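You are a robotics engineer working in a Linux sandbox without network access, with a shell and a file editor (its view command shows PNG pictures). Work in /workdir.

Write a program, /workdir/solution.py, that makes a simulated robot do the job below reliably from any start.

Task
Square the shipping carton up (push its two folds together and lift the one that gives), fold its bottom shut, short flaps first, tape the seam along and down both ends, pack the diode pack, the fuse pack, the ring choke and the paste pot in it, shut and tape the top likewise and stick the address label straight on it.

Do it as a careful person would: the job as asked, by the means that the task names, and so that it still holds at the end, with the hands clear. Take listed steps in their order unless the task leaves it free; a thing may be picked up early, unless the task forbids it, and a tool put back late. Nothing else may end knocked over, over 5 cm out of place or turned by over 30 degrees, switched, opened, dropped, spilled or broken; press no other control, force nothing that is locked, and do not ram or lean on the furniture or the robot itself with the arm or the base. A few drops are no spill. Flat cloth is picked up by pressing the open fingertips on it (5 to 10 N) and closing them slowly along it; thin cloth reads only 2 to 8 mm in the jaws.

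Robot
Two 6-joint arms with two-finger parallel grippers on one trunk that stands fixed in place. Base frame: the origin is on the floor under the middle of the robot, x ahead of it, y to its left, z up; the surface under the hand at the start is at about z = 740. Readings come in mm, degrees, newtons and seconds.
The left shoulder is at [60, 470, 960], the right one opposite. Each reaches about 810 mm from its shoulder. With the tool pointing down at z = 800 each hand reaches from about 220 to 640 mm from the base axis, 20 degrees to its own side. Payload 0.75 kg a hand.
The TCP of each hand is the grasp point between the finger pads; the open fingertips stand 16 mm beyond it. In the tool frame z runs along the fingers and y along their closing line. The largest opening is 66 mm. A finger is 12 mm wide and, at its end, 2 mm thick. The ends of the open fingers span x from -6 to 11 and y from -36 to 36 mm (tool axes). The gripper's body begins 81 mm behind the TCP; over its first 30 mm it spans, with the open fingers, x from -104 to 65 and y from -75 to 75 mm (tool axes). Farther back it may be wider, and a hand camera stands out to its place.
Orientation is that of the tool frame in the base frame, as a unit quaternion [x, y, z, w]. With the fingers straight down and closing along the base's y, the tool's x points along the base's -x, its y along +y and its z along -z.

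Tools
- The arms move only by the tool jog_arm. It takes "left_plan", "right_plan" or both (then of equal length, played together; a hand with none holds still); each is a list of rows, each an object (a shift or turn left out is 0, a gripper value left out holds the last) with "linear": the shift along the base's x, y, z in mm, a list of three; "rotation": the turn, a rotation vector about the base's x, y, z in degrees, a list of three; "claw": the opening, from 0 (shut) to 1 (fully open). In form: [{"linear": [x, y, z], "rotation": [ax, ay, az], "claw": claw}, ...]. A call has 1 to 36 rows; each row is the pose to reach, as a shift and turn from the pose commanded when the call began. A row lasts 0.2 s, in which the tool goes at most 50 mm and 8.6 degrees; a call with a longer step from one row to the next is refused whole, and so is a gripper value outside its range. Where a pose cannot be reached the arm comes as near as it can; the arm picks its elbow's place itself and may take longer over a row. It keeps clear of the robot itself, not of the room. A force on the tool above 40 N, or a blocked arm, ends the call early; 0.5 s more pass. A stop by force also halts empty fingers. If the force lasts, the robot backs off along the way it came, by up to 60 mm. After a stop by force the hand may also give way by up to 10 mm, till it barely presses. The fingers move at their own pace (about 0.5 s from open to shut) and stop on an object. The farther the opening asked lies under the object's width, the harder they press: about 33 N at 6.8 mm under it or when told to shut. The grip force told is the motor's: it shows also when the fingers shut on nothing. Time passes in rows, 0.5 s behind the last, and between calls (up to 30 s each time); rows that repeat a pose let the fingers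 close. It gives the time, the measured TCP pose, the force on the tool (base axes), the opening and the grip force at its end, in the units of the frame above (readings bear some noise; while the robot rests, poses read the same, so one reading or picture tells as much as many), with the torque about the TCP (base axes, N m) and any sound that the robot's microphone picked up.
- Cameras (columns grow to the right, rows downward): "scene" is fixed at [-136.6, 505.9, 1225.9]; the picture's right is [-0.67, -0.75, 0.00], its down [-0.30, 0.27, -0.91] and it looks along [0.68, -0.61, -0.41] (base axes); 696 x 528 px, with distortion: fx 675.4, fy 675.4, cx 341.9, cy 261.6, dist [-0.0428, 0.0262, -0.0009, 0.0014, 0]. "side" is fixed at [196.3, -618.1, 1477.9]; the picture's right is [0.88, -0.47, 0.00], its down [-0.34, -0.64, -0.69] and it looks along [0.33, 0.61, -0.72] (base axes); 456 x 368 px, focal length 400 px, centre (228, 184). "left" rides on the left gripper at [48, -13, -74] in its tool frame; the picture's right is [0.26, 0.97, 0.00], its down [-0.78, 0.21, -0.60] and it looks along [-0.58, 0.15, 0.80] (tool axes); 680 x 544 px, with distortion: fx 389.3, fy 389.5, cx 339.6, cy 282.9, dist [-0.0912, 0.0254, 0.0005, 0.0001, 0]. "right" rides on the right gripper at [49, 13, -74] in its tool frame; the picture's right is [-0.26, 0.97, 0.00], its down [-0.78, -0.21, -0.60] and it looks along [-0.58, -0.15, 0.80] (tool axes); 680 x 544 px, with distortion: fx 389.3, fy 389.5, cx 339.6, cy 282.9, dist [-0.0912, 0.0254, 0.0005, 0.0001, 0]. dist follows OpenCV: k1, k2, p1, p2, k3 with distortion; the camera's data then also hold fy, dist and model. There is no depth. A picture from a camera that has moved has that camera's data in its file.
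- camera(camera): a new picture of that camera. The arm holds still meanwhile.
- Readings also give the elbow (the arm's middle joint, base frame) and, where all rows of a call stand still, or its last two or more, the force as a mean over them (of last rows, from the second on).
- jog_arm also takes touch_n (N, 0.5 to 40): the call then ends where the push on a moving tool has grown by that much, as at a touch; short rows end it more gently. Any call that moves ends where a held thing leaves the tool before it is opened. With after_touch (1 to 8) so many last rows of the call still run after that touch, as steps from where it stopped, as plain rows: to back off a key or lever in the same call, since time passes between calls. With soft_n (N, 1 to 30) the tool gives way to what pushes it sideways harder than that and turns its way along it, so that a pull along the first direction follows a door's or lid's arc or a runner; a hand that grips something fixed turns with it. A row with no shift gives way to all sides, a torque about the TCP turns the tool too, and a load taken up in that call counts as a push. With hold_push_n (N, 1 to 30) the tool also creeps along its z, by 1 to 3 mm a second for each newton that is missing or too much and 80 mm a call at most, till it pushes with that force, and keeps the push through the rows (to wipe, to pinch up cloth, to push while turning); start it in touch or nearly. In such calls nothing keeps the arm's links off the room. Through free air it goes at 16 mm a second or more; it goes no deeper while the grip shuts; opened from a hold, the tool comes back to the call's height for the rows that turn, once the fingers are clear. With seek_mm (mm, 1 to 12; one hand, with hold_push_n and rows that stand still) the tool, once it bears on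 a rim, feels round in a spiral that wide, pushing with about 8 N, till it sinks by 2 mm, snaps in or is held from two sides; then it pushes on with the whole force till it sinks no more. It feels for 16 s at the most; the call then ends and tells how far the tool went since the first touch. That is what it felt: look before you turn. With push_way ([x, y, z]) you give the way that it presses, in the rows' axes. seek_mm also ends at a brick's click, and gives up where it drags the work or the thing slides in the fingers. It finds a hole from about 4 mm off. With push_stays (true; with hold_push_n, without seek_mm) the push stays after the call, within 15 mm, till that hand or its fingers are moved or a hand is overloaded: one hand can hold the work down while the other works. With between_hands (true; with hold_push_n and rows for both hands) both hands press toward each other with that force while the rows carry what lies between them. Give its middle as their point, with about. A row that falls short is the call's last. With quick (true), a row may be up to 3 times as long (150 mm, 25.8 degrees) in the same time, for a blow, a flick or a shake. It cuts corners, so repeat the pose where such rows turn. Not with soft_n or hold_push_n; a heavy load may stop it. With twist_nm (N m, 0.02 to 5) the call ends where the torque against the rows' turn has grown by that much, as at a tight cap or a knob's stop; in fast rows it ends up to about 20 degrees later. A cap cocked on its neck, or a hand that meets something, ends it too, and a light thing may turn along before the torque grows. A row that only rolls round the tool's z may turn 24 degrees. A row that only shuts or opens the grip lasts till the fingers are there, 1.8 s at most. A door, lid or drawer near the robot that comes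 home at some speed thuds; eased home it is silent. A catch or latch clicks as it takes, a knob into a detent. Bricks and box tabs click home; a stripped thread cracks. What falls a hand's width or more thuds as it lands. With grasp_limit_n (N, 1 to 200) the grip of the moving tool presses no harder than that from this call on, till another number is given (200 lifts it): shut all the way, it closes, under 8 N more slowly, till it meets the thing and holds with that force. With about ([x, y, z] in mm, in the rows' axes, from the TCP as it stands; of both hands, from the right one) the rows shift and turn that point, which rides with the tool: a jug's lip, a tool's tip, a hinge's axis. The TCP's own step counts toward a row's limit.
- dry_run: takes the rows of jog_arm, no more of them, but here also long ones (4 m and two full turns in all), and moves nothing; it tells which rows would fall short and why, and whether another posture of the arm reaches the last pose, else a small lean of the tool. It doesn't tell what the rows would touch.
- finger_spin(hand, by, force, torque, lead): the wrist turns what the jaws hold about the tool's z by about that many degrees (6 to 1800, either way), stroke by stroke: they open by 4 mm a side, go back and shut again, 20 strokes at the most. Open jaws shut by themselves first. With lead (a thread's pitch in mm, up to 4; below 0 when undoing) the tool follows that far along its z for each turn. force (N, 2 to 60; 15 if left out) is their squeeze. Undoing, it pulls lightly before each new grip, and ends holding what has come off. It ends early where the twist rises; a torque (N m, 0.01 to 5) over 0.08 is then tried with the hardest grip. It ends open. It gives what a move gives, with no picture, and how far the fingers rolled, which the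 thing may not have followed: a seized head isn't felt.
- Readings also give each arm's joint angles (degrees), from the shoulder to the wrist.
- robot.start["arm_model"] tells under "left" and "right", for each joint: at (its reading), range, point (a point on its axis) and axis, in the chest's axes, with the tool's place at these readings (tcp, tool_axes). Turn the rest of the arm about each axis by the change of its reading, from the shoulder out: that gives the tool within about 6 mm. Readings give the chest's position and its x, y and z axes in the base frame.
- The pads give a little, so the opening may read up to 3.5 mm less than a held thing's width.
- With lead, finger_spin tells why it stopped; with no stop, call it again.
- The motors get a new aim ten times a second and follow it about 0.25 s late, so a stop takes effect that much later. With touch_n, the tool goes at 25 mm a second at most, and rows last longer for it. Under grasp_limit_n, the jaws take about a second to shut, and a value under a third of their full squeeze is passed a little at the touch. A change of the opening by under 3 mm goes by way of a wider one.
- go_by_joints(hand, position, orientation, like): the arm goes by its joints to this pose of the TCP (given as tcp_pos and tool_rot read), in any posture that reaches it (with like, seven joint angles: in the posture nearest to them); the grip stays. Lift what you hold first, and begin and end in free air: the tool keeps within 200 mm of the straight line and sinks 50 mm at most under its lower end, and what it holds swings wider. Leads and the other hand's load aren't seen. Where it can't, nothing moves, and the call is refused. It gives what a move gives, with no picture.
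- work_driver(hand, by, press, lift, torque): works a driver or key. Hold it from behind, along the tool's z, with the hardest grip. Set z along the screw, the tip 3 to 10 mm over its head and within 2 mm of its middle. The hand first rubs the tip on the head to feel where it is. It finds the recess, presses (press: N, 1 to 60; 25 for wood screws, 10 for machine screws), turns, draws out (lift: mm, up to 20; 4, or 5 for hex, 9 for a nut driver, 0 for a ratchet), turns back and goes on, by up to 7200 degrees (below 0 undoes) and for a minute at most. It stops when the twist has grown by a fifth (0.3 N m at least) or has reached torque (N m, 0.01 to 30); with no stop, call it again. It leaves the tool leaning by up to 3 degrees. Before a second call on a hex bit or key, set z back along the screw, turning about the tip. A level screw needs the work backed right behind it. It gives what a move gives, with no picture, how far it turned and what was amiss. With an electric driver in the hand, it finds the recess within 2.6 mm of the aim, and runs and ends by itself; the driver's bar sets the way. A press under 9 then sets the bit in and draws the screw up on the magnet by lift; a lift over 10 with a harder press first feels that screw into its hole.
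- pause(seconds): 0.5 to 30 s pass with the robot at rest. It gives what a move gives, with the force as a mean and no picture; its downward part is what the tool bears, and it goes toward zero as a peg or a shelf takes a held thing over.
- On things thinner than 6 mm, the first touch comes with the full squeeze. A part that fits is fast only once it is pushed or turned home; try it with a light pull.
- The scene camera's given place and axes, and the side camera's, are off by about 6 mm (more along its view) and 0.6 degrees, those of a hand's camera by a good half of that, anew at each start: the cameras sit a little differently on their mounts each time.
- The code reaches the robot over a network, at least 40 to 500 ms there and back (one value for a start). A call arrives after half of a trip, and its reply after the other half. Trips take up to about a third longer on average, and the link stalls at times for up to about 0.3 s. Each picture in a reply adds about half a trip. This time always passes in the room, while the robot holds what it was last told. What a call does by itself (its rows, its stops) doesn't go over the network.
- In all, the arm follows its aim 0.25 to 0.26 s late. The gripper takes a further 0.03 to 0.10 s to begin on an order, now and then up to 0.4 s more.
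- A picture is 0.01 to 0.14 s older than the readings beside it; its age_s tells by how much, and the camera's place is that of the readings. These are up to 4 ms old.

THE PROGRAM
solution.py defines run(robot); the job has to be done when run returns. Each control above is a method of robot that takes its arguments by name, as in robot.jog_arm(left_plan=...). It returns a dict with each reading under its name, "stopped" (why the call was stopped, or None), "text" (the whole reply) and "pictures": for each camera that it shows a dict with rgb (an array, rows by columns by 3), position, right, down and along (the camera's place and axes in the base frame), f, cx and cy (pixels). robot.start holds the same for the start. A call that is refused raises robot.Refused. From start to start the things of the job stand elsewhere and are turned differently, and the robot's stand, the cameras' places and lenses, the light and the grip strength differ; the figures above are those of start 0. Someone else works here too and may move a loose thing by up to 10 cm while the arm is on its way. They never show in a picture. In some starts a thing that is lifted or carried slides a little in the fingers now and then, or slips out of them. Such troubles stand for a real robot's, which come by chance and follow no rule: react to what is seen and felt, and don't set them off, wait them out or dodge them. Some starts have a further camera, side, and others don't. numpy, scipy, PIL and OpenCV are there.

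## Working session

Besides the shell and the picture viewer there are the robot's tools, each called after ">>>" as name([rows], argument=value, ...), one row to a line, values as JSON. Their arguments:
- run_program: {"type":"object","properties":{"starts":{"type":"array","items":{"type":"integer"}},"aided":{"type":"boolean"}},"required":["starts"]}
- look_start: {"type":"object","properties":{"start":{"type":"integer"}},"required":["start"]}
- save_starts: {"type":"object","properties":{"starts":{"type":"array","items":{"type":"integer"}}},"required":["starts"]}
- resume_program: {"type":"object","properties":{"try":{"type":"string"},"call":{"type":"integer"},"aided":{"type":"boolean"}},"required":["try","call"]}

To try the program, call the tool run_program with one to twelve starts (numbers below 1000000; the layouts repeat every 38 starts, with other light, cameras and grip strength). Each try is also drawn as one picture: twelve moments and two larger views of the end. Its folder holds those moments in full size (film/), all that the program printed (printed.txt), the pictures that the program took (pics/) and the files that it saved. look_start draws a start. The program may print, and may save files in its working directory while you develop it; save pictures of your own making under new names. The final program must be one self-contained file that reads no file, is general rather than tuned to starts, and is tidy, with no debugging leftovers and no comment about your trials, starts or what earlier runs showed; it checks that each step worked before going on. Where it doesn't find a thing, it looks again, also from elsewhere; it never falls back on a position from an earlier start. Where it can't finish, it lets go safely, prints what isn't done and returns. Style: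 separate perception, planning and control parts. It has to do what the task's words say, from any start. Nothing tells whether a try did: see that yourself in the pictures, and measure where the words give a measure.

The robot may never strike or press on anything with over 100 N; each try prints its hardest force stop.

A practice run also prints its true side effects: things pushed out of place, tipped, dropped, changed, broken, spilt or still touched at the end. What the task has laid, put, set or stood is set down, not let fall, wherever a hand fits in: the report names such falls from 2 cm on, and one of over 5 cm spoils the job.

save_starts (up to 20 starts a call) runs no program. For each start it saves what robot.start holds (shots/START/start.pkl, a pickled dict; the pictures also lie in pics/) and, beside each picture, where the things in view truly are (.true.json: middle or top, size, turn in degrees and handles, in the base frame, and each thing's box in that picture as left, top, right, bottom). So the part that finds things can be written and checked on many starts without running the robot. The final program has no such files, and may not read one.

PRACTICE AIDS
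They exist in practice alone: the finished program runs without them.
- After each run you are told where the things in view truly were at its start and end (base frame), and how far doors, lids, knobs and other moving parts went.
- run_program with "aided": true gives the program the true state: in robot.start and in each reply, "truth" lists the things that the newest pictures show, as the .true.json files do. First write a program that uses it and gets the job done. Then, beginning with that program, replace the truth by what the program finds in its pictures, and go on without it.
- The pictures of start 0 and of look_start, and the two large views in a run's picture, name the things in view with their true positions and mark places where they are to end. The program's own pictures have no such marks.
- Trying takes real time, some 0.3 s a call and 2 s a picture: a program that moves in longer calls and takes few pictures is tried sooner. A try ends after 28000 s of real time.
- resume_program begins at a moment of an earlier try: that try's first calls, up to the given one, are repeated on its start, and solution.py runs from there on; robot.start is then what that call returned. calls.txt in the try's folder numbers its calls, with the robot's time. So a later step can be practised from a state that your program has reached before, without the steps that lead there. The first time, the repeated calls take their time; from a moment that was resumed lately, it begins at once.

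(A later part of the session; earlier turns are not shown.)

```bash
cd /workdir && cat prog/e_control.py; cat prog/b_models.py
```

```text
from c_perception import *
from d_stages import *


# ======================================================================================
# Control: soft joints, so each aim is offset by sag, friction and the push that is wanted
# ======================================================================================

SAG = np.array([0, 0.13, 0.12, 0.7, 0.3, 0])        # degrees for each N m of the arm's own weight
LAG = np.array([0.12, 0.7, 0.42, 0.15, 0.2, 0.1])   # degrees by which friction holds a joint back
GIVE = np.array([0.7, 0.13, 0.12, 0.7, 0.3, 6])     # degrees for each N m from outside
ROWS_A_CALL, ROW_LIMIT = 36, (48, 8.3)


class Stopped(Trouble):
    """The robot ended a move early."""


def own_weight(hand, joints):
    """The torques that gravity puts on the joints."""
    points, axes, tcp = joint_axes(hand, joints)
    middles = ((points[1] + points[2]) / 2, (points[2] + points[3]) / 2, points[3] + 70 * unit(tcp - points[3]))
    torques = np.zeros(6)
    for middle, mass, carriers in zip(middles, (0.8, 0.9, 0.8), (2, 3, 6)):
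        moments = np.cross(middle - points[:carriers], -9.81e-3 * mass * Z)
        torques[:carriers] += (axes[:carriers] * moments).sum(1)
    return torques


def wrench(force=(0, 0, 0), moment=(0, 0, 0)):
    return np.append(force, moment).astype(float)


class Arm:
    """One arm's calibration, readings and aim. Joint angles are true ones: readings plus offsets."""

    def __init__(self, hand, reply):
        self.hand = hand
        self.offsets, self.mount, self.tint = np.zeros(6), MOUNT[hand], None
        self.release()
        self.read(reply)
        self.opening = self.gap
        self.let_be()

    def read(self, reply):
        """Takes the readings in; the pose, which is told more finely, refines the joint angles."""
        hand = self.hand
        joints = np.delete(np.array(reply[hand + '_joint angles'], float), 2)
        tool = forward(hand, joints)
        rotation = Rotation.from_quat(reply[hand + '_tool_rot']).as_matrix() @ tool[:3, :3].T
        error = np.append((reply[hand + '_tcp_pos'] - tool[:3, 3]) / 1000, np.radians(to_rotvec(rotation)))
        motion = jacobian(hand, joints)
        weighted = motion.T * np.repeat((5.0, 0.35), 3) ** 2
        self.readings = joints + np.degrees(np.linalg.solve(weighted @ motion + np.eye(6), weighted @ error))
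        self.gap = reply[hand + '_finger_gap']
        self.force, self.moment = np.array(reply[hand + '_ft_force']), np.array(reply[hand + '_moment'])

    @property
    def joints(self):
        return self.readings + self.offsets

    @property
    def tool(self):
        return forward(self.hand, self.joints)

    @property
    def goal(self):
        return forward(self.hand, self.target)

    @property
    def camera(self):
        return self.tool @ self.mount

    def tool_balls(self, gap=None):
        return np.vstack([finger_balls(round(self.opening if gap is None else gap)), self.load, body_balls(self.hand)])

    def balls(self):
        return arm_balls(self.hand, self.target, self.tool_balls())

    def aim(self, joints, slack, push):
        """The pose to command so that the arm rests in this posture and pushes as wanted."""
        joints = joints - self.offsets
        return forward(self.hand, joints - SAG * own_weight(self.hand, joints) + LAG * slack
                       + GIVE * (jacobian(self.hand, joints).T @ push))

    def let_be(self):
        """Takes the place where the arm is as its aim, as the robot does after a stop."""
        self.target, self.slack, self.push = self.joints, np.zeros(6), wrench()
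        self.command = self.aim(self.joints, self.slack, self.push)

    def ease(self):
        """Makes the place where the arm is its goal, so that with the next move it pushes no more."""
        with_gun = self.held and self.held[0] == 'gun'
        self.target, self.push = self.joints, gun_wrench(self.tool, 0 * Z) if with_gun else wrench()

    def observe(self, gain):
        """Corrects the idea of the commanded pose by where the free arm has come to rest."""
        self.command = blend(self.command, self.aim(self.joints, self.slack, self.push), gain)

    def hold(self, name, grip):
        self.held, self.load = (name, grip), load_balls(name, grip)

    def release(self):
        self.held, self.load = None, NO_BALLS

    def recalibrate(self, offsets, mount, tint):
        self.target = self.target + offsets - self.offsets
        self.offsets, self.mount, self.tint = offsets, mount, tint


def holds(arm):
    """Whether the jaws stand as far apart as the held thing is thick; a label is too thin to tell."""
    name = arm.held[0]
    return name == 'label' or arm.gap > (GOODS[name][2] - 8 if name in GOODS else 9)


def playable(steps, commands):
    """The hands' steps, each ending in its aim, with more put in where an aim lies too far from the last."""
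    finer, last = {hand: [] for hand in steps}, commands
    for row in zip(*steps.values()):
        aims = {hand: step[-1] for hand, step in zip(steps, row)}
        parts = int(max((np.array(apart(last[hand], aims[hand])) / ROW_LIMIT).max() for hand in steps)) + 1
        for hand, step in zip(steps, row):
            finer[hand] += [(*step[:-1], blend(last[hand], aims[hand], (k + 1) / parts)) for k in range(parts)]
        last = aims
    return finer


class Rig:
    """Both arms and the cameras."""

    def __init__(self, robot, scene):
        self.robot, self.scene = robot, scene
        self.arms = {hand: Arm(hand, robot.start) for hand in HANDS}
        self.heard = ''
        self.rng = np.random.default_rng(0)

    def __getitem__(self, hand):
        return self.arms[hand]

    def take(self, reply):
        if 'left_tcp_pos' in reply:
            for arm in self.arms.values():
                arm.read(reply)
        self.heard += ''.join(line for line in reply['text'].splitlines() if line.startswith('heard'))
        return reply

    def play(self, rows, gaps=None, pushes=None):
        """Plays postures for one or both hands, while the pushes go over to the new ones."""
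        gaps, pushes = gaps or {}, pushes or {}
        count = max(map(len, rows.values()))
        steps = {}
        for hand, way in rows.items():
            arm = self[hand]
            arm.opening = gaps.get(hand, arm.opening)
            last, slack, steps[hand] = arm.target, arm.slack, []
            wanted = np.append(pushes.get(hand, arm.push), np.zeros(3))[:6]
            for joints, push in zip(list(way) + [way[-1]] * (count - len(way)), np.linspace(arm.push, wanted, count + 1)[1:]):
                slack, last = np.clip(slack + (joints - last) / 0.12, -1, 1), joints
                steps[hand].append((joints, slack, push, arm.aim(joints, slack, push)))
        steps = playable(steps, {hand: self[hand].command for hand in rows})
        for first in range(0, max(map(len, steps.values())), ROWS_A_CALL):
            plans = {}
            for hand in rows:
                arm, part = self[hand], steps[hand][first:first + ROWS_A_CALL]
                claw = {'claw': min(gaps[hand] / FULL_GAP, 1.0)} if hand in gaps else {}
                plans[hand + '_plan'] = [dict(linear=(aim[:3, 3] - arm.command[:3, 3]).tolist(), **claw,
                                              rotation=to_rotvec(aim[:3, :3] @ arm.command[:3, :3].T).tolist())
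                                         for *_, aim in part]
            reply = self.take(self.robot.jog_arm(**plans))
            for hand in rows:
                arm = self[hand]
                arm.target, arm.slack, arm.push, arm.command = steps[hand][first:first + ROWS_A_CALL][-1]
            if reply['stopped'] or 'out of reach' in reply['text']:
                for hand in HANDS if reply['stopped'] else rows:
                    self[hand].let_be()
                raise Stopped(reply['stopped'] or 'out of reach')

    def move(self, step=20, turning=6, hold=0, gaps=None, pushes=None, **goals):
        """Straight moves through a pose or a list of poses for each hand, in step with each other."""
        goals = {hand: way if isinstance(way, list) else [way] for hand, way in goals.items()}
        legs = max(map(len, goals.values()))
        goals = {hand: [self[hand].goal] + way + way[-1:] * (legs - len(way)) for hand, way in goals.items()}
        tools = {hand: [] for hand in goals}
        for leg in range(legs):
            spans = np.array([apart(way[leg], way[leg + 1]) for way in goals.values()]) / (step, turning)
            count = max(int(np.ceil(spans.max() - 0.01)), 1)
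            for hand, way in goals.items():
                tools[hand] += [blend(way[leg], way[leg + 1], k / count) for k in range(1, count + 1)]
        rows = {hand: postures(hand, way + way[-1:] * hold) for hand, way in tools.items()}
        for hand, way in rows.items():
            if not np.abs(np.diff(np.vstack([self[hand].target, way]), axis=0)).max() < 90:
                raise Trouble(f'the {hand} arm cannot follow a straight way')
        self.play(rows, gaps, pushes)

    def stay(self, rows, gaps=None, pushes=None):
        """Changes openings or pushes on the spot."""
        self.play({hand: [self[hand].target] * rows for hand in {*(gaps or ()), *(pushes or ())}}, gaps, pushes)

    def travel(self, hand, goal, gap=None, spared=(), hold=0):
        """Goes through free air to a pose or a posture."""
        arm = self[hand]
        goal = np.asarray(goal, float) if np.ndim(goal) == 1 else postures(hand, goal)
        if not np.isfinite(goal).all():
            raise Trouble(f'a pose is out of the {hand} arm\'s reach')
        balls = arm.tool_balls(None if gap is None else max(gap, arm.opening))
        way = free_way(hand, arm.target, goal, balls, self.scene.blocks(*spared), self[OTHER[hand]].balls(), self.rng)
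        self.play({hand: joint_rows(hand, way) + [goal] * hold}, None if gap is None else {hand: gap})
        arm.observe(0.4)

    def settle(self, *hands, within=1.5, tries=3):
        """Brings free hands closer to their goals."""
        for _ in range(tries):
            rows = {}
            for hand in hands:
                arm = self[hand]
                distance, angle = apart(arm.tool, arm.goal)
                if distance > within or angle > 0.8:
                    arm.observe(1)
                    rows[hand], arm.target = [arm.target] * 2, arm.joints
            if not rows:
                return
            self.play(rows)

    def feel_down(self, *hands):
        """Lowers the hands until something holds each of them back."""
        for _ in range(7):
            sinking = [hand for hand in hands if (self[hand].tool - self[hand].goal)[2, 3] < 3.5]
            if not sinking:
                return
            self.move(step=3, hold=2, **{hand: shifted(self[hand].goal, -4 * Z) for hand in sinking})
        raise Trouble('the fingertips do not meet the bench')

    def wait(self, seconds):
        self.take(self.robot.pause(seconds=seconds))

    def picture(self, hand):
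        picture = self.take(self.robot.camera(camera=hand))['pictures'][hand]
        balls = [np.column_stack(arm_balls(arm.hand, arm.joints, arm.tool_balls(arm.gap))) for arm in self.arms.values()]
        view = View(hand, picture, self[hand].readings, self[hand].camera, np.vstack(balls))
        view.seen &= view.covered(np.vstack([moved_balls(arm.tool, arm.load) for arm in self.arms.values()])) == 0
        return view if self[hand].tint is None else view.balance(self[hand].tint)
from a_geometry import *


# ======================================================================================
# Models of the robot and the things. A block is a frame and its three half sizes.
# ======================================================================================

CORNERS = np.array(list(itertools.product((-1, 1), repeat=3)), float)
MOUNT = {'left': pose(axes_from((-0.5763, 0.1522, 0.803), np.array((0.2565, 0.9666, 0))), (48.4, -12.8, -73.9)),
         'right': pose(axes_from((-0.5763, -0.1522, 0.803), np.array((-0.2565, 0.9666, 0))), (48.4, 12.8, -73.9))}
NO_BALLS = np.zeros((0, 4))


def block(frame, low, high):
    low, high = np.asarray(low, float), np.asarray(high, float)
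    return frame @ pose(None, (low + high) / 2), np.abs(high - low) / 2


def corners(solid):
    return apply(solid[0], CORNERS * solid[1])


def balls_in(low, high, radius):
    """Rows of x, y, z and radius that fill a box."""
    axes = [np.linspace(a + radius, b - radius, int(np.ceil((b - a - 2 * radius) / (1.25 * radius))) + 1)
            if b - a > 2 * radius else [(a + b) / 2] for a, b in zip(low, high)]
    centres = np.stack(np.meshgrid(*axes), -1).reshape(-1, 3)
    return np.column_stack([centres, np.full(len(centres), radius)])


def moved_balls(frame, balls):
    return np.column_stack([apply(frame, balls[:, :3]), balls[:, 3]])


@functools.cache
def finger_balls(gap):
    slices = ((13, -3, 9, 4), (6, -4, 10, 6), (-2, -6, 11, 9), (-12, -9, 14, 13), (-25, -14, 18, 18),
              (-42, -18, 22, 22), (-64, -25, 29, 27))
    return np.vstack([balls_in((low, side * (gap + thick) / 2, z), (high, side * (gap + thick) / 2, z), max(thick / 2, 3))
                      for z, low, high, thick in slices for side in (-1, 1)])


def wedge_depth(width, gap):
    """How far behind their tips the tapering fingers, at that opening, fill a slot of that width."""
    return np.interp((width - gap) / 2, (2, 8, 16, 22), (0, 16, 36, 56))


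@functools.cache
def body_balls(hand):
    camera = 13 * SIDE[hand]
    return np.vstack([balls_in((-24, -78, -97), (24, 78, -97), 17), balls_in((-5, 0, -215), (-5, 0, -100), 36),
                      balls_in((33, camera - 21, -86), (66, camera + 21, -86), 16),
                      balls_in((25, camera, -105), (55, camera, -105), 14),
                      balls_in((-108, -27, -117), (-35, 27, -117), 22)])


def arm_balls(hand, joints, tool_balls):
    """Centres and radii of the tool's balls, then of the forearm's, for a posture or a stack of them."""
    rotations, elbow, wrist = links(hand, joints)
    tcp = wrist + WRIST_TO_TCP * rotations[5][..., 2]
    share = np.linspace(0, 1, 8)[:, None]
    forearm = elbow[..., None, :] * (1 - share) + wrist[..., None, :] * share
    tool = tcp[..., None, :] + tool_balls[:, :3] @ np.swapaxes(rotations[5], -1, -2)
    return np.concatenate([tool, forearm], -2), np.append(tool_balls[:, 3], (62, 55, 45, 40, 40, 40, 38, 40))


LENGTH, WIDTH, HEIGHT, FLAP, BOARD = 200.0, 140.0, 91.0, 70.0, 3.5
SHORT_HINGE, LONG_HINGE = 42.0, 45.5
OUTER = np.array([LENGTH + 2 * BOARD, WIDTH + 2 * BOARD, HEIGHT + 2 * BOARD]) / 2
UPRIGHT, SHUT, FLAT = (0, 0, 0, 0), (90, 90, 90, 90), 2.0
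LYING = pose(rot_x(90), (0, 0, OUTER[1]))


@dataclass(frozen=True)
class Carton:
    """The frame lies in the middle of the squared carton, x along the seam, z toward the flaps in work.

    skew is the angle between the walls. up and down hold the flaps' angles from straight out,
    for the walls at +x, -x, +y and -y.
    """
    frame: np.ndarray
    skew: float = 90.0
    up: tuple = UPRIGHT
    down: tuple = UPRIGHT

    def walls(self):
        """For each wall: a frame on its inner face with x outward, its half length and its hinges' height."""
        slant = WIDTH * heading(self.skew)
        base = np.array([0, -WIDTH / 2, 0])
        places = ((base + X * LENGTH / 2 + slant / 2, self.skew - 90), (base - X * LENGTH / 2 + slant / 2, self.skew + 90),
                  (base + slant, 90), (base, -90))
        return [(self.frame @ flat_pose(*middle, yaw), half, hinge) for (middle, yaw), half, hinge in
                zip(places, (WIDTH / 2, WIDTH / 2, LENGTH / 2, LENGTH / 2), (SHORT_HINGE,) * 2 + (LONG_HINGE,) * 2)]

    def blocks(self):
        return [(self.frame @ frame, half) for frame, half in carton_blocks(self.skew, self.up, self.down)]

    def boards(self):
        solids = []
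        for (wall, half, hinge), up, down in zip(self.walls(), self.up, self.down):
            solids.append(block(wall, (0, -half, -hinge), (BOARD, half, hinge)))
            for end, angle in ((1, up), (-1, down)):
                flap = wall @ pose(rot_y(-end * angle), (0, 0, end * hinge))
                solids.append(block(flap, (0, 1.5 - half, 0), (BOARD, half - 1.5, end * FLAP)))
        return solids

    def flap(self, index, angle):
        """A frame on the hinge of an up flap at that angle: x out of its outer face, z toward its edge."""
        wall, _, hinge = self.walls()[index]
        return wall @ pose(rot_y(-angle), (0, 0, hinge))

    def points(self):
        """Points spread over the boards."""
        spread = np.array([(0, y, z) for y in np.linspace(-1, 1, 7) for z in (-1, -0.33, 0.33, 1)])
        return np.vstack([apply(frame, spread * half) for frame, half in self.blocks()])

    @property
    def middle(self):
        return apply(self.frame, WIDTH / 2 * (heading(self.skew) - Y))

    @property
    def standing(self):
        return self.frame[2, 2] > 0.5

    @property
    def lying(self):
        return self.frame[2, 1] > 0.5

    @property
    def pinchable(self):
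        return self.skew > 45 and self.frame[2, 2] > -0.5 and max(self.up[2:]) < 15

    @property
    def top(self):
        return self.frame[2, 3] + OUTER[2]

    @property
    def loose(self):
        """Whether the walls can still swing, with no flap folded between them."""
        return max(self.up + self.down) < 45

    def covers(self, point):
        return (np.abs(apply(inverse(self.frame), point)[:2]) < OUTER[:2]).all()

    def at(self, frame):
        return replace(self, frame=frame)

    def skewed(self, skew):
        """The same carton with its walls swung; one that lies keeps its lowest wall, any other its middle."""
        carton = replace(self, skew=float(np.clip(skew, FLAT, 135)))
        return carton if self.lying else carton.at(shifted(self.frame, self.middle - carton.middle))

    def moved(self, shift, swing):
        """The same carton, turned about the vertical through its middle and shifted."""
        return self.at(pose(rot_z(swing), self.middle + shift) @ shifted(self.frame, -self.middle))

    def on(self, table):
        """The same carton, raised or lowered to rest on the table."""
        return self.at(shifted(self.frame, Z * (table - min(corners(solid)[:, 2].min() for solid in self.blocks()))))

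    def footing(self):
        """For a carton that lies on its wall: a frame under that wall's middle, x toward the right fold, z up."""
        return self.frame @ inverse(LYING)


@functools.lru_cache(200)
def carton_blocks(skew, up, down):
    return Carton(WORLD, skew, up, down).boards()


def flat_carton(middle):
    return Carton(middle @ pose(None, (-WIDTH / 2, 0, 0)) @ LYING, FLAT)


# The tape gun's frame lies in its roller: x from the handle to the nose, z along the roller.
GUN_HALF = 29.0
GUN_WEIGHT, GUN_MIDDLE = 5.0, np.array([-113, 43, 0.0])
GUN_BLOCKS = (((-162, 4, -29), (-52, 114, 29)), ((-296, 20, -29), (-160, 44, 20)), ((-60, -14, -29), (14, 40, 35)))
GUN_BALLS = np.vstack([balls_in((-296, 21, -14), (-160, 43, 14), 13), balls_in((-60, -12, -29), (12, 12, 40), 12),
                       balls_in((-50, 12, -29), (-8, 30, 29), 9),
                       [(-107 + 36 * cos(a), 59 + 36 * sin(a), z, 20) for a in range(0, 360, 30) for z in (-9, 9)]])
ROLLER = 12.5

FEEDER_SIZE, FEEDER_DRAG = np.array([118, 120, 75.0]), 12.0
LABEL_SIZE = np.array([114, 76.0])
TRAY_SIZE = np.array([210, 170, 12.0])
TRAY_FLOOR = 5.0
GOODS = {'diode pack': np.array([80, 45, 28.0]), 'fuse pack': np.array([60, 40, 30.0]),
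         'ring choke': np.array([46, 46, 22.0]), 'paste pot': np.array([46, 46, 30.0])}
ROUND = ('ring choke', 'paste pot')


def standing(frame, size):
    """The block of a thing whose frame lies in the middle of its foot."""
    return block(frame, size * (-0.5, -0.5, 0), size * (0.5, 0.5, 1))


def load_balls(name, grip):
    """The balls, in the tool's frame, of a thing that is held at the pose grip in its own frame."""
    if name == 'label':
        return np.array([(0, 0, 30, 45.0), (0, -45, 50, 45)])
    size = GOODS.get(name)
    return moved_balls(inverse(grip), GUN_BALLS if size is None else balls_in(size * (-0.5, -0.5, 0), size * (0.5, 0.5, 1), 10))


@dataclass
class Scene:
    """What is known of the room. Until a part of it is seen, a generous block stands for it."""
    table: float = 741.0
    edge: np.ndarray = field(default_factory=lambda: flat_pose(280, -475, 741, 0))
    card: list = field(default_factory=lambda: [block(WORLD, (630, -600, 740), (900, 500, 1020))])
    carton: Carton = None
    gun: np.ndarray = None
    feeder: np.ndarray = None
    label: np.ndarray = None
    tray: np.ndarray = None
    goods: dict = field(default_factory=dict)

    def solids(self):
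        found = {'table': [block(self.edge, (0, -600, -100), (900, 1500, 0))], 'card': self.card,
                 'stand': [block(WORLD, (-300, -700, 600), (170, 700, 835))]
                 + [block(pose(None, place), (-55, -55, -130), (55, 55, 25)) for place in SHOULDER.values()]}
        if self.carton is not None:
            found['carton'] = self.carton.blocks()
        if self.gun is not None:
            found['gun'] = [block(self.gun, *extent) for extent in GUN_BLOCKS]
        if self.feeder is not None:
            found['feeder'] = [standing(self.feeder, FEEDER_SIZE)]
        if self.label is not None:
            found['label'] = [standing(self.label, np.append(LABEL_SIZE, 2))]
        if self.tray is not None:
            found['tray'] = [standing(self.tray, TRAY_SIZE)]
        found.update({name: [standing(frame, GOODS[name])] for name, frame in self.goods.items()})
        if self.feeder is None or self.carton is None:
            found['unseen'] = [block(WORLD, (240, -800, 740), (900, 500, self.table + 90))]
        return found

    def floor_at(self, point):
        on_tray = (np.abs(apply(inverse(self.tray), point)[:2]) < TRAY_SIZE[:2] / 2).all()
        return self.table + TRAY_FLOOR * on_tray

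    def shift_feeder(self, shift):
        self.feeder = shifted(self.feeder, shift)
        self.label = None if self.label is None else shifted(self.label, shift)

    def take(self, name):
        """The thing is in a hand now."""
        if name in GOODS:
            self.goods.pop(name, None)
        else:
            setattr(self, name, None)

    def lose(self, name, frame):
        """The thing has left the hand at that frame, and lies about there."""
        below = flat_pose(*frame[:2, 3], self.floor_at(frame[:3, 3]) + GUN_HALF * (name == 'gun'), atan2(-frame[0, 1], frame[1, 1]))
        if name in GOODS:
            self.goods[name] = below
        else:
            setattr(self, name, below)

    def only(self, *names):
        return [solid for name in names for solid in self.solids()[name]]

    def blocks(self, *spared):
        return [solid for name, solids in self.solids().items() if name not in spared for solid in solids]
```

```bash
cd /workdir && cat prog/c_perception.py
```

```text
from b_models import *


# ======================================================================================
# Perception: the hand cameras' pictures, their calibration, and models fitted to colours
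# ======================================================================================

FOCAL, CENTRE, PICTURE = 365.0, np.array([340.0, 283.0]), (680, 544)


class View:
    """A hand camera's picture, freed of distortion, with the pixels that the arms may hide."""

    def __init__(self, hand, picture, readings, frame, arms):
        self.hand, self.readings, self.frame = hand, readings, frame
        lens = np.array([[picture['f'], 0, picture['cx']], [0, picture.get('fy', picture['f']), picture['cy']], [0, 0, 1]])
        ideal = np.array([[FOCAL, 0, CENTRE[0]], [0, FOCAL, CENTRE[1]], [0, 0, 1]])
        maps = cv2.initUndistortRectifyMap(lens, np.array(picture.get('dist', np.zeros(5)), float), None, ideal, PICTURE, cv2.CV_32FC1)
        self.rgb = cv2.remap(picture['rgb'], *maps, cv2.INTER_LINEAR, borderMode=cv2.BORDER_REPLICATE)
        inside = cv2.remap(np.ones(picture['rgb'].shape[:2], np.uint8), *maps, cv2.INTER_NEAREST)
        dark = cv2.dilate((cv2.blur(self.rgb, (3, 3)).max(-1) < 75).astype(np.uint8), np.ones((5, 5), np.uint8))
        self.seen = inside > (dark & self.covered(arms))
        red, green, blue = cv2.split(np.log(cv2.GaussianBlur(self.rgb, (0, 0), 0.7).astype(np.float32) + 4))
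        self.tints, self.light = np.dstack([red - green, blue - green]), green

    def covered(self, balls):
        """The mask of the pixels in front of which the balls lie."""
        mask = np.zeros(PICTURE[::-1], np.uint8)
        for centre, radius in zip(apply(inverse(self.frame), balls[:, :3]), balls[:, 3]):
            if centre[2] > radius + 25 and np.abs(centre[:2]).max() < 2 * centre[2]:
                pixel = CENTRE + FOCAL * centre[:2] / centre[2]
                cv2.circle(mask, tuple(pixel.astype(int)), int(FOCAL * (radius + 6) * np.linalg.norm(centre) / centre[2] ** 2), 1, -1)
        return mask

    def balance(self, table_tint):
        """From here on colours and brightness are told against the bench mat's."""
        self.tints -= table_tint
        mat = self.seen & (self.like((0, 0), 0.08) > 0.5)
        self.light -= np.percentile(self.light[mat], 60) if mat.sum() > 2000 else 5.0
        return self

    def like(self, tint, radius):
        """For each pixel, from 0 to 1, whether it has that tint."""
        distance = np.hypot(self.tints[..., 0] - tint[0], self.tints[..., 1] - tint[1])
        return np.clip(0.5 + 2 * (1 - distance / radius), 0, 1)

    def above(self, light):
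        return np.clip(0.5 + (self.light - light) / 0.2, 0, 1)

    def project(self, points):
        local = (np.asarray(points, float) - self.frame[:3, 3]) @ self.frame[:3, :3]
        return CENTRE + FOCAL * local[..., :2] / np.maximum(local[..., 2:], 20)

    def rays(self, pixels):
        flat = (np.asarray(pixels, float) - CENTRE) / FOCAL
        rays = np.concatenate([flat, np.ones(flat.shape[:-1] + (1,))], -1) @ self.frame[:3, :3].T
        return rays / np.linalg.norm(rays, axis=-1, keepdims=True)


def find_tracks(views):
    """Spots that several pictures show. For each sighting: the spot's number, the view's, and the pixel."""
    sift, matcher = cv2.SIFT_create(1200, contrastThreshold=0.025, enable_precise_upscale=True), cv2.BFMatcher()
    pixels, looks = [], []
    for view in views:
        mask = cv2.erode(view.seen.astype(np.uint8), np.ones((15, 15), np.uint8))
        spots, described = sift.detectAndCompute(cv2.cvtColor(view.rgb, cv2.COLOR_RGB2GRAY), mask)
        pixels.append(np.array([spot.pt for spot in spots]).reshape(-1, 2))
        looks.append(np.sqrt(described / described.sum(1, keepdims=True)) if len(spots) > 10 else None)
    starts = np.cumsum([0] + [len(found) for found in pixels])
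    pairs = []
    for a, b in itertools.combinations([k for k, look in enumerate(looks) if look is not None], 2):
        matches = np.array([(best.queryIdx, best.trainIdx) for best, second in matcher.knnMatch(looks[a], looks[b], 2)
                            if best.distance < 0.78 * second.distance], int).reshape(-1, 2)
        normal = np.cross(views[a].rays(pixels[a][matches[:, 0]]), unit(views[b].frame[:3, 3] - views[a].frame[:3, 3]))
        matches = matches[np.abs((normal * views[b].rays(pixels[b][matches[:, 1]])).sum(1)) < sin(14)]
        if len(matches) >= 12:
            _, agree = cv2.findEssentialMat(pixels[a][matches[:, 0]], pixels[b][matches[:, 1]], FOCAL, tuple(CENTRE),
                                            cv2.USAC_ACCURATE, 0.999, 1.2)
            if agree is not None and agree.sum() >= 11:
                pairs.append(matches[agree[:, 0] > 0] + starts[[a, b]])
    if not pairs:
        raise Trouble('the pictures share no features')
    pairs = np.vstack(pairs)
    _, spot = connected_components(coo_matrix((np.ones(len(pairs)), pairs.T), (starts[-1],) * 2), directed=False)
    owner = np.repeat(np.arange(len(views)), np.diff(starts))
    single = np.unique(np.column_stack([spot, owner]), axis=0, return_index=True)[1]
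    kept = single[np.bincount(spot[single])[spot[single]] >= 3]
    return np.unique(spot[kept], return_inverse=True)[1], owner[kept], np.vstack(pixels)[kept]


def calibrate(views):
    """Adjusts each arm's joint offsets and camera mount until all the pictures agree.

    Returns offsets and mount by hand, the spots that were found, and the error left in the angles.
    """
    spot, owner, pixels = find_tracks(views)
    count = spot.max() + 1
    prior = np.tile((0.5, 0.5, 0.5, 3, 3, 3, 0.35, 0.35, 0.35, 2.5, 2.5, 2.5), 2) ** -2.0
    values = np.zeros((2, 12))

    def summed(terms):
        total = np.zeros((count,) + terms.shape[1:])
        np.add.at(total, spot, terms)
        return total

    def result():
        return {hand: (row[:6].copy(), MOUNT[hand] @ pose(from_rotvec(row[6:9]), row[9:])) for hand, row in zip(HANDS, values)}

    rays = np.array([views[k].rays(pixel) for k, pixel in zip(owner, pixels)])
    across = np.eye(3) - rays[:, :, None] * rays[:, None, :]
    origins = np.array([view.frame[:3, 3] for view in views])[owner] + 400 * rays
    across += 0.002 * np.eye(3)
    points = np.linalg.solve(summed(across), summed(across @ origins[..., None]))[..., 0]
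    for width in (40, 25, 16, 10, 6, 4, 3, 2, 1.5, 1, 1, 0.8, 0.8, 0.8):
        errors, by_point, by_value = np.zeros((len(spot), 2)), np.zeros((len(spot), 2, 3)), np.zeros((len(spot), 2, 24))
        for k, view in enumerate(views):
            offsets, mount = result()[view.hand]
            view.frame = forward(view.hand, view.readings + offsets) @ mount
            mine, rotation = owner == k, view.frame[:3, :3]
            seen = points[spot[mine]]
            errors[mine] = pixels[mine] - view.project(seen)
            local = apply(inverse(view.frame), seen)
            depth = np.maximum(local[:, 2], 50)[:, None, None]
            by_point[mine] = FOCAL / depth * (rotation.T[:2] - local[:, :2, None] / depth * rotation[:, 2])
            pivots, axes, _ = joint_axes(view.hand, view.readings + offsets)
            pivots, axes = np.vstack([pivots] + [view.frame[:3, 3]] * 3), np.vstack([axes, rotation.T])
            motion = np.concatenate([np.radians(np.cross(axes, seen[:, None] - pivots)),
                                     np.broadcast_to(rotation.T, (len(seen), 3, 3))], 1)
            first = 12 * HANDS.index(view.hand)
            by_value[mine, :, first:first + 12] = -by_point[mine] @ motion.transpose(0, 2, 1)
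        misses = np.linalg.norm(errors, axis=1)
        weights = (1 / (width * (1 + (misses / width) ** 2)) ** 2)[:, None, None]
        point_rows, value_rows = (np.swapaxes(by * weights, 1, 2) for by in (by_point, by_value))
        loose = np.linalg.inv(summed(point_rows @ by_point) + 1e-6 * np.eye(3))
        coupling, pull = summed(value_rows @ by_point), summed(point_rows @ errors[..., None])
        normal = (value_rows @ by_value).sum(0) - (coupling @ loose @ coupling.transpose(0, 2, 1)).sum(0) + np.diag(prior)
        step = np.linalg.solve(normal, (value_rows @ errors[..., None]).sum(0)[:, 0]
                               - (coupling @ loose @ pull).sum(0)[:, 0] - prior * values.ravel())
        values += step.reshape(2, 12)
        points += (loose @ (pull - coupling.transpose(0, 2, 1) @ step[:, None]))[..., 0].clip(-60, 60)
    doubt = np.sqrt(np.diag(np.linalg.inv(normal))).reshape(2, 12)[:, :6].max()
    return result(), points[summed(1.0 * (misses < 1.2)) >= 3], doubt if np.mean(misses < 1.2) > 0.6 else np.inf


def table_tint(views):
    tints = np.vstack([view.tints[view.seen & (view.light > 4)][::11] for view in views])
    greenness = -tints[:, 0] - 0.3 * tints[:, 1]
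    return np.median(tints[(greenness > np.percentile(greenness, 92) - 0.08)], axis=0)


def find_card(spots, table):
    """A block for the leaning instruction card, from the spots that lie in its plane."""
    spots = spots[(spots[:, 2] > table + 25) & (np.abs(spots[:, 0] - 760) < 200)]
    rng = np.random.default_rng(0)
    trials = [(a, unit(np.cross(b - a, c - a) + 1e-9)) for a, b, c in rng.choice(spots, (300, 3))]
    members = [np.abs((spots - point) @ normal) < 3 for point, normal in trials if 0.3 < abs(normal[2]) < 0.7]
    printed = spots[max(members, key=np.sum)]
    normal = np.linalg.svd(printed - printed.mean(0), full_matrices=False)[2][2]
    frame = pose(axes_from(normal * np.sign(normal[2]), Z), printed.mean(0))
    across = np.percentile(apply(inverse(frame), printed)[:, 1], (0.5, 99.5))
    foot = (table - frame[2, 3]) / frame[2, 0]
    spare = max((420 - np.ptp(across)) / 2, 0) + 15
    return [block(frame, (foot - 20, across[0] - spare, -40), (foot + 305, across[1] + spare, 0))]


# Each colour function tells for each pixel whether it speaks for the thing (1) or against it (-1).
BOARD_TINT, TAPE_TINT, RED_TINT, GREY_TINT = (0.39, -0.27), (0.62, -0.74), (1.2, -0.03), (0.16, 0.1)
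DIODE_TINT, FUSE_TINT = (-0.6, 0.75), (1.15, -0.85)


def board_colour(view):
    unsure = np.maximum(view.like(TAPE_TINT, 0.35), view.like(RED_TINT, 0.5))
    return np.minimum(2 * view.like(BOARD_TINT, 0.23) - 1 + unsure, 1) * view.above(-1.6)


def red_colour(view):
    return 2 * view.like(RED_TINT, 0.6) * view.above(-2.2) - 1


def paper(view):
    return view.like((0.2, 0.05), 0.13) * view.above(0.12)


def label_colour(view):
    return 2 * cv2.morphologyEx(paper(view), cv2.MORPH_CLOSE, np.ones((7, 7), np.uint8)) - 1


def dark_colour(view):
    return view.like(GREY_TINT, 0.11) * (1 - view.above(-0.3)) - view.like((0, 0), 0.09)


def bench_colour(view):
    unsure = np.maximum.reduce([view.like(BOARD_TINT, 0.15), view.like(TAPE_TINT, 0.35), view.like(RED_TINT, 0.6)])
    return 2 * view.like((0, 0), 0.1) * view.above(-1) - 1 + unsure


def tape_colour(view):
    return 2 * view.like(TAPE_TINT, 0.3) - 1


def pack_colour(tint):
    def colour(view):
        own = view.like(tint, 0.62) * view.above(-2.2)
        close = cv2.dilate(cv2.erode(own, np.ones((3, 3), np.uint8)), np.ones((45, 45), np.uint8))
        printed = np.maximum(own, paper(view) * close)
        return 2 * cv2.morphologyEx(printed, cv2.MORPH_CLOSE, np.ones((7, 7), np.uint8)) - 1
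    return colour


def choke_colour(view):
    wire = view.like((0.55, -1.25), 0.8) * view.above(-2.6) * (1 - view.like(FUSE_TINT, 0.3))
    return 2 * cv2.morphologyEx(wire, cv2.MORPH_CLOSE, np.ones((7, 7), np.uint8)) - 1


def pot_colour(view):
    """Grey, and lighter than the grey tray round it."""
    grey = view.like(GREY_TINT, 0.1) * view.seen
    around = cv2.blur(grey * np.clip(view.light + 1, -0.5, 0.5), (151, 151)) - 1
    return 2 * cv2.morphologyEx(grey * view.above(around + 0.23), cv2.MORPH_CLOSE, np.ones((9, 9), np.uint8)) - 1


def disc(centre, radius, heights):
    return np.array([(centre[0] + radius * cos(a), centre[1] + radius * sin(a), z) for a in range(0, 360, 20) for z in heights])


def brick(low, high):
    return corners(block(WORLD, low, high))


@dataclass
class Looks:
    """How a rigid thing shows: its colour, convex parts in its frame, and the height of its outline."""
    colour: object
    parts: list
    height: float
    period: int = 360
    good_fit: float = 0.5

    @property
    def centre(self):
        return np.append(np.mean([part[:, :2].mean(0) for part in self.parts], axis=0), 0)

    def centred(self):
        return replace(self, parts=[part - self.centre for part in self.parts])


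def pack_looks(name, tint):
    return Looks(pack_colour(tint), [corners(standing(WORLD, GOODS[name]))], GOODS[name][2] * 0.7, 180)


LOOKS = {'diode pack': pack_looks('diode pack', DIODE_TINT), 'fuse pack': pack_looks('fuse pack', FUSE_TINT),
         'ring choke': Looks(choke_colour, [disc((0, 0), 22, (3, 21))], 14, 10, 0.42),
         'paste pot': Looks(pot_colour, [disc((0, 0), 22.5, (6, 30))], 25, 10, 0.45),
         'label': Looks(label_colour, [corners(standing(WORLD, np.append(LABEL_SIZE, 0.3)))], 0, 180),
         'tray': Looks(dark_colour, [corners(standing(WORLD, TRAY_SIZE))], 8, 180),
         'feeder': Looks(dark_colour, [corners(standing(WORLD, FEEDER_SIZE))], 55, 180, 0.25),
         'gun': Looks(red_colour, [disc((-107, 59), 36.7, (23.5,)), brick((-296, 22, -14), (-167, 42, 13))], 15),
         'flat carton': Looks(board_colour, [corners(solid) for solid in flat_carton(WORLD).blocks()], 6, 180)}


def cover(view, parts):
    """A window of the picture and the mask, in it, of the convex parts."""
    outlines = [view.project(part) for part in parts]
    spread = np.vstack(outlines)
    low = np.clip(spread.min(0) - 12, 0, np.subtract(PICTURE, 1)).astype(int)
    high = np.clip(spread.max(0) + 12, low + 1, PICTURE).astype(int)
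    mask = np.zeros((high - low)[::-1], np.uint8)
    for outline in outlines:
        cv2.fillConvexPoly(mask, cv2.convexHull(((outline - low) * 8).astype(np.int32)), 1, cv2.LINE_8, 3)
    return np.s_[low[1]:high[1], low[0]:high[0]], mask


def fit(views, colour, shape, steps, rounds=6):
    """The values, sought from zero on, at which the parts shape(values) cover the colour best.

    Also returns how well they do: the agreement just inside and outside the outline, from -1 to 1.
    """
    maps = [(colour(view) * view.seen).astype(np.float32) for view in views]

    def score(values):
        parts = shape(values)
        covers = [cover(view, parts) for view in views]
        return sum(cv2.mean(votes[window], mask)[0] * cv2.countNonZero(mask) for votes, (window, mask) in zip(maps, covers))

    values, steps = np.zeros(len(steps)), np.array(steps, float)
    best = score(values)
    for _ in range(rounds):
        for _ in range(8):
            start = values
            for step in np.diag(steps)[steps > 0]:
                for trial in (values + step, values - step):
                    if (found := score(trial)) > best:
                        values, best = trial, found
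                        break
            if values is start:
                break
            if (found := score(2 * values - start)) > best:
                values, best = 2 * values - start, found
        steps /= 2
    inside, outside = [], []
    for view, votes in zip(views, maps):
        window, mask = cover(view, shape(values))
        rim, seen = np.ones((11, 11), np.uint8), view.seen[window]
        inside.append(votes[window][seen & (mask > cv2.erode(mask, rim))])
        outside.append(votes[window][seen & (mask < cv2.dilate(mask, rim))])
    inside, outside = np.concatenate(inside), np.concatenate(outside)
    return values, (inside.mean() - outside.mean()) / 2 if min(len(inside), len(outside)) > 250 else -1.0


def nudged(frame, values):
    """The frame shifted along x and y, turned about the vertical, and raised."""
    return pose(rot_z(values[2]) @ frame[:3, :3], frame[:3, 3] + (values[0], values[1], values[3] if len(values) > 3 else 0))


def search(views, looks, near, reach, swing):
    """The likeliest place within reach and swing of the frame near, from a map as seen from above."""
    cell, size = 4.0, max(np.abs(np.vstack(looks.parts)[:, :2]).max() * 1.42, 30) + 16
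    half, border = int(size / cell), int((reach + size) / cell) + 1
    grid = np.arange(-border, border + 1) * cell
    plane = near[:3, 3] + np.dstack([*np.meshgrid(grid, grid), np.full((len(grid),) * 2, looks.height)])
    votes = counts = 0
    for view in views:
        pixels = view.project(plane).astype(np.float32)
        votes = votes + cv2.remap((looks.colour(view) * view.seen).astype(np.float32), pixels, None, cv2.INTER_LINEAR)
        counts = counts + cv2.remap(view.seen.astype(np.float32), pixels, None, cv2.INTER_LINEAR)
    above = (votes / (counts + 0.3)).astype(np.float32)
    found = []
    for turned in np.arange(-min(swing, looks.period / 2), min(swing, looks.period / 2 - 1) + 1, 10):
        mask = np.zeros((2 * half + 1,) * 2, np.uint8)
        for part in looks.parts:
            outline = (part @ (rot_z(turned) @ near[:3, :3]).T)[:, :2] / cell + half
            cv2.fillConvexPoly(mask, cv2.convexHull(outline.round().astype(np.int32)), 1)
        rim = cv2.dilate(mask, np.ones((7, 7), np.uint8)) - mask
        match = cv2.matchTemplate(above, (mask / mask.sum() - 0.7 * rim / rim.sum()).astype(np.float32), cv2.TM_CCORR)
        _, best, _, corner = cv2.minMaxLoc(match)
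        found.append((best, *(np.array(corner) + half - border) * cell, turned))
    return nudged(near, max(found)[1:])


def locate(views, name, near, reach=130, swing=180, rise=0):
    """The frame of a rigid thing and how well it fits; with rise its height is measured too."""
    if not views:
        return near, -1.0
    looks, centre = LOOKS[name].centred(), pose(None, LOOKS[name].centre)
    start = search(views, looks, near @ centre, reach, swing) if reach else near @ centre
    values, quality = fit(views, looks.colour, lambda v: [apply(nudged(start, v), part) for part in looks.parts],
                          (6, 6, 4 * (looks.period > 10), rise), 5)
    return nudged(start, values) @ inverse(centre), quality


def giving_way(views, middle):
    """The flat carton's frame with x toward the fold that gives: the slots of its upper side lie nearer the other."""
    def light(along):
        slot = [(along, side * across, 11) for side in (-1, 1) for across in range(55, 111, 2)]
        lines = [np.concatenate([seen_values(view, view.light, apply(middle, np.add(slot, shift * X))) for view in views])
                 for shift in range(-6, 7)]
        return min(line.mean() if len(line) > 10 else np.nan for line in lines)
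    return middle @ flat_pose(0, 0, 0, 180) if light(30) < light(-30) - 0.25 else middle


def locate_carton(views, carton, flaps=()):
    """The carton as the views show it, and how well it fits; the named up flaps are measured too."""
    def changed(start, values):
        return replace(start, frame=nudged(start.frame, values[:3]),
                       up=tuple(np.clip(start.up + values[4:], -60, 92).tolist())).skewed(start.skew + values[3])

    def fitted(start, steps, rounds):
        values, quality = fit(views, board_colour, lambda v: [corners(solid) for solid in changed(start, v).blocks()], steps, rounds)
        return changed(start, values), quality

    rough, _ = fitted(carton, (32, 32, 8, 0, 0, 0, 0, 0), 3)
    return fitted(rough, (4, 4, 2, 8 * carton.loose, *(44 * (k in flaps) for k in range(4))), 5)


def shows_bench(view, edge):
    """For each pixel whether the front part of the bench lies behind it."""
    rays = view.rays(np.dstack(np.meshgrid(*map(np.arange, PICTURE)))) @ edge[:3, :3]
    camera = apply(inverse(edge), view.frame[:3, 3])
    inward = camera[0] + camera[2] * rays[..., 0] / np.maximum(-rays[..., 2], 1e-6)
    return (inward > 5) & (inward < 430)


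def disagreement(view, carton, edge):
    """The share of the carton's image that shows the bench, or cardboard that reaches out of it on the bench."""
    window, part = cover(view, [corners(solid) for solid in carton.blocks()])
    mask, margin = np.zeros(PICTURE[::-1], np.uint8), np.ones((25, 25), np.uint8)
    mask[window] = part
    votes = board_colour(view) * view.seen
    _, patches = cv2.connectedComponents(cv2.morphologyEx((votes > 0.5).astype(np.uint8), cv2.MORPH_OPEN, margin[:11, :11]))
    own = np.isin(patches, patches[(mask > 0) & (patches > 0)]) & shows_bench(view, edge)
    wrong = ((bench_colour(view) * view.seen > 0.5) & (cv2.erode(mask, margin) > 0)) | (own & (cv2.dilate(mask, margin) == 0))
    return wrong.sum() / (((mask > 0) & view.seen).sum() + 30000)


def find_edge(views, table):
    """A frame on the bench's near edge, with x pointing inward."""
    ends = np.array([(280, -650, table), (280, 250, table)])

    def parts(values):
        edge = ends + np.outer(np.clip((values[0] + values[1], values[0] - values[1]), -120, 120), X)
        return [np.array([point + depth * X for point in pair for depth in (0, 410 - point[0])])
                for pair in itertools.pairwise(np.linspace(*edge, 7))]

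    values, _ = fit(views, bench_colour, parts, (16, 8), 4)
    return flat_pose(280 + values[0], -200, table, atan2(values[1], 450))


def seen_values(view, image, points):
    """The image's values at those of the points that the view sees."""
    pixels = view.project(points).round().astype(int)
    columns, rows = pixels[((pixels >= 0) & (pixels < PICTURE)).all(1)].T
    return image[rows, columns][view.seen[rows, columns]]


def share_of(views, colour, points):
    """In what share of the points, as far as the views see them, the colour shows."""
    votes = np.concatenate([seen_values(view, colour(view), points) for view in views])
    return np.mean(votes > 0) if len(votes) > len(points) / 4 else np.nan
```

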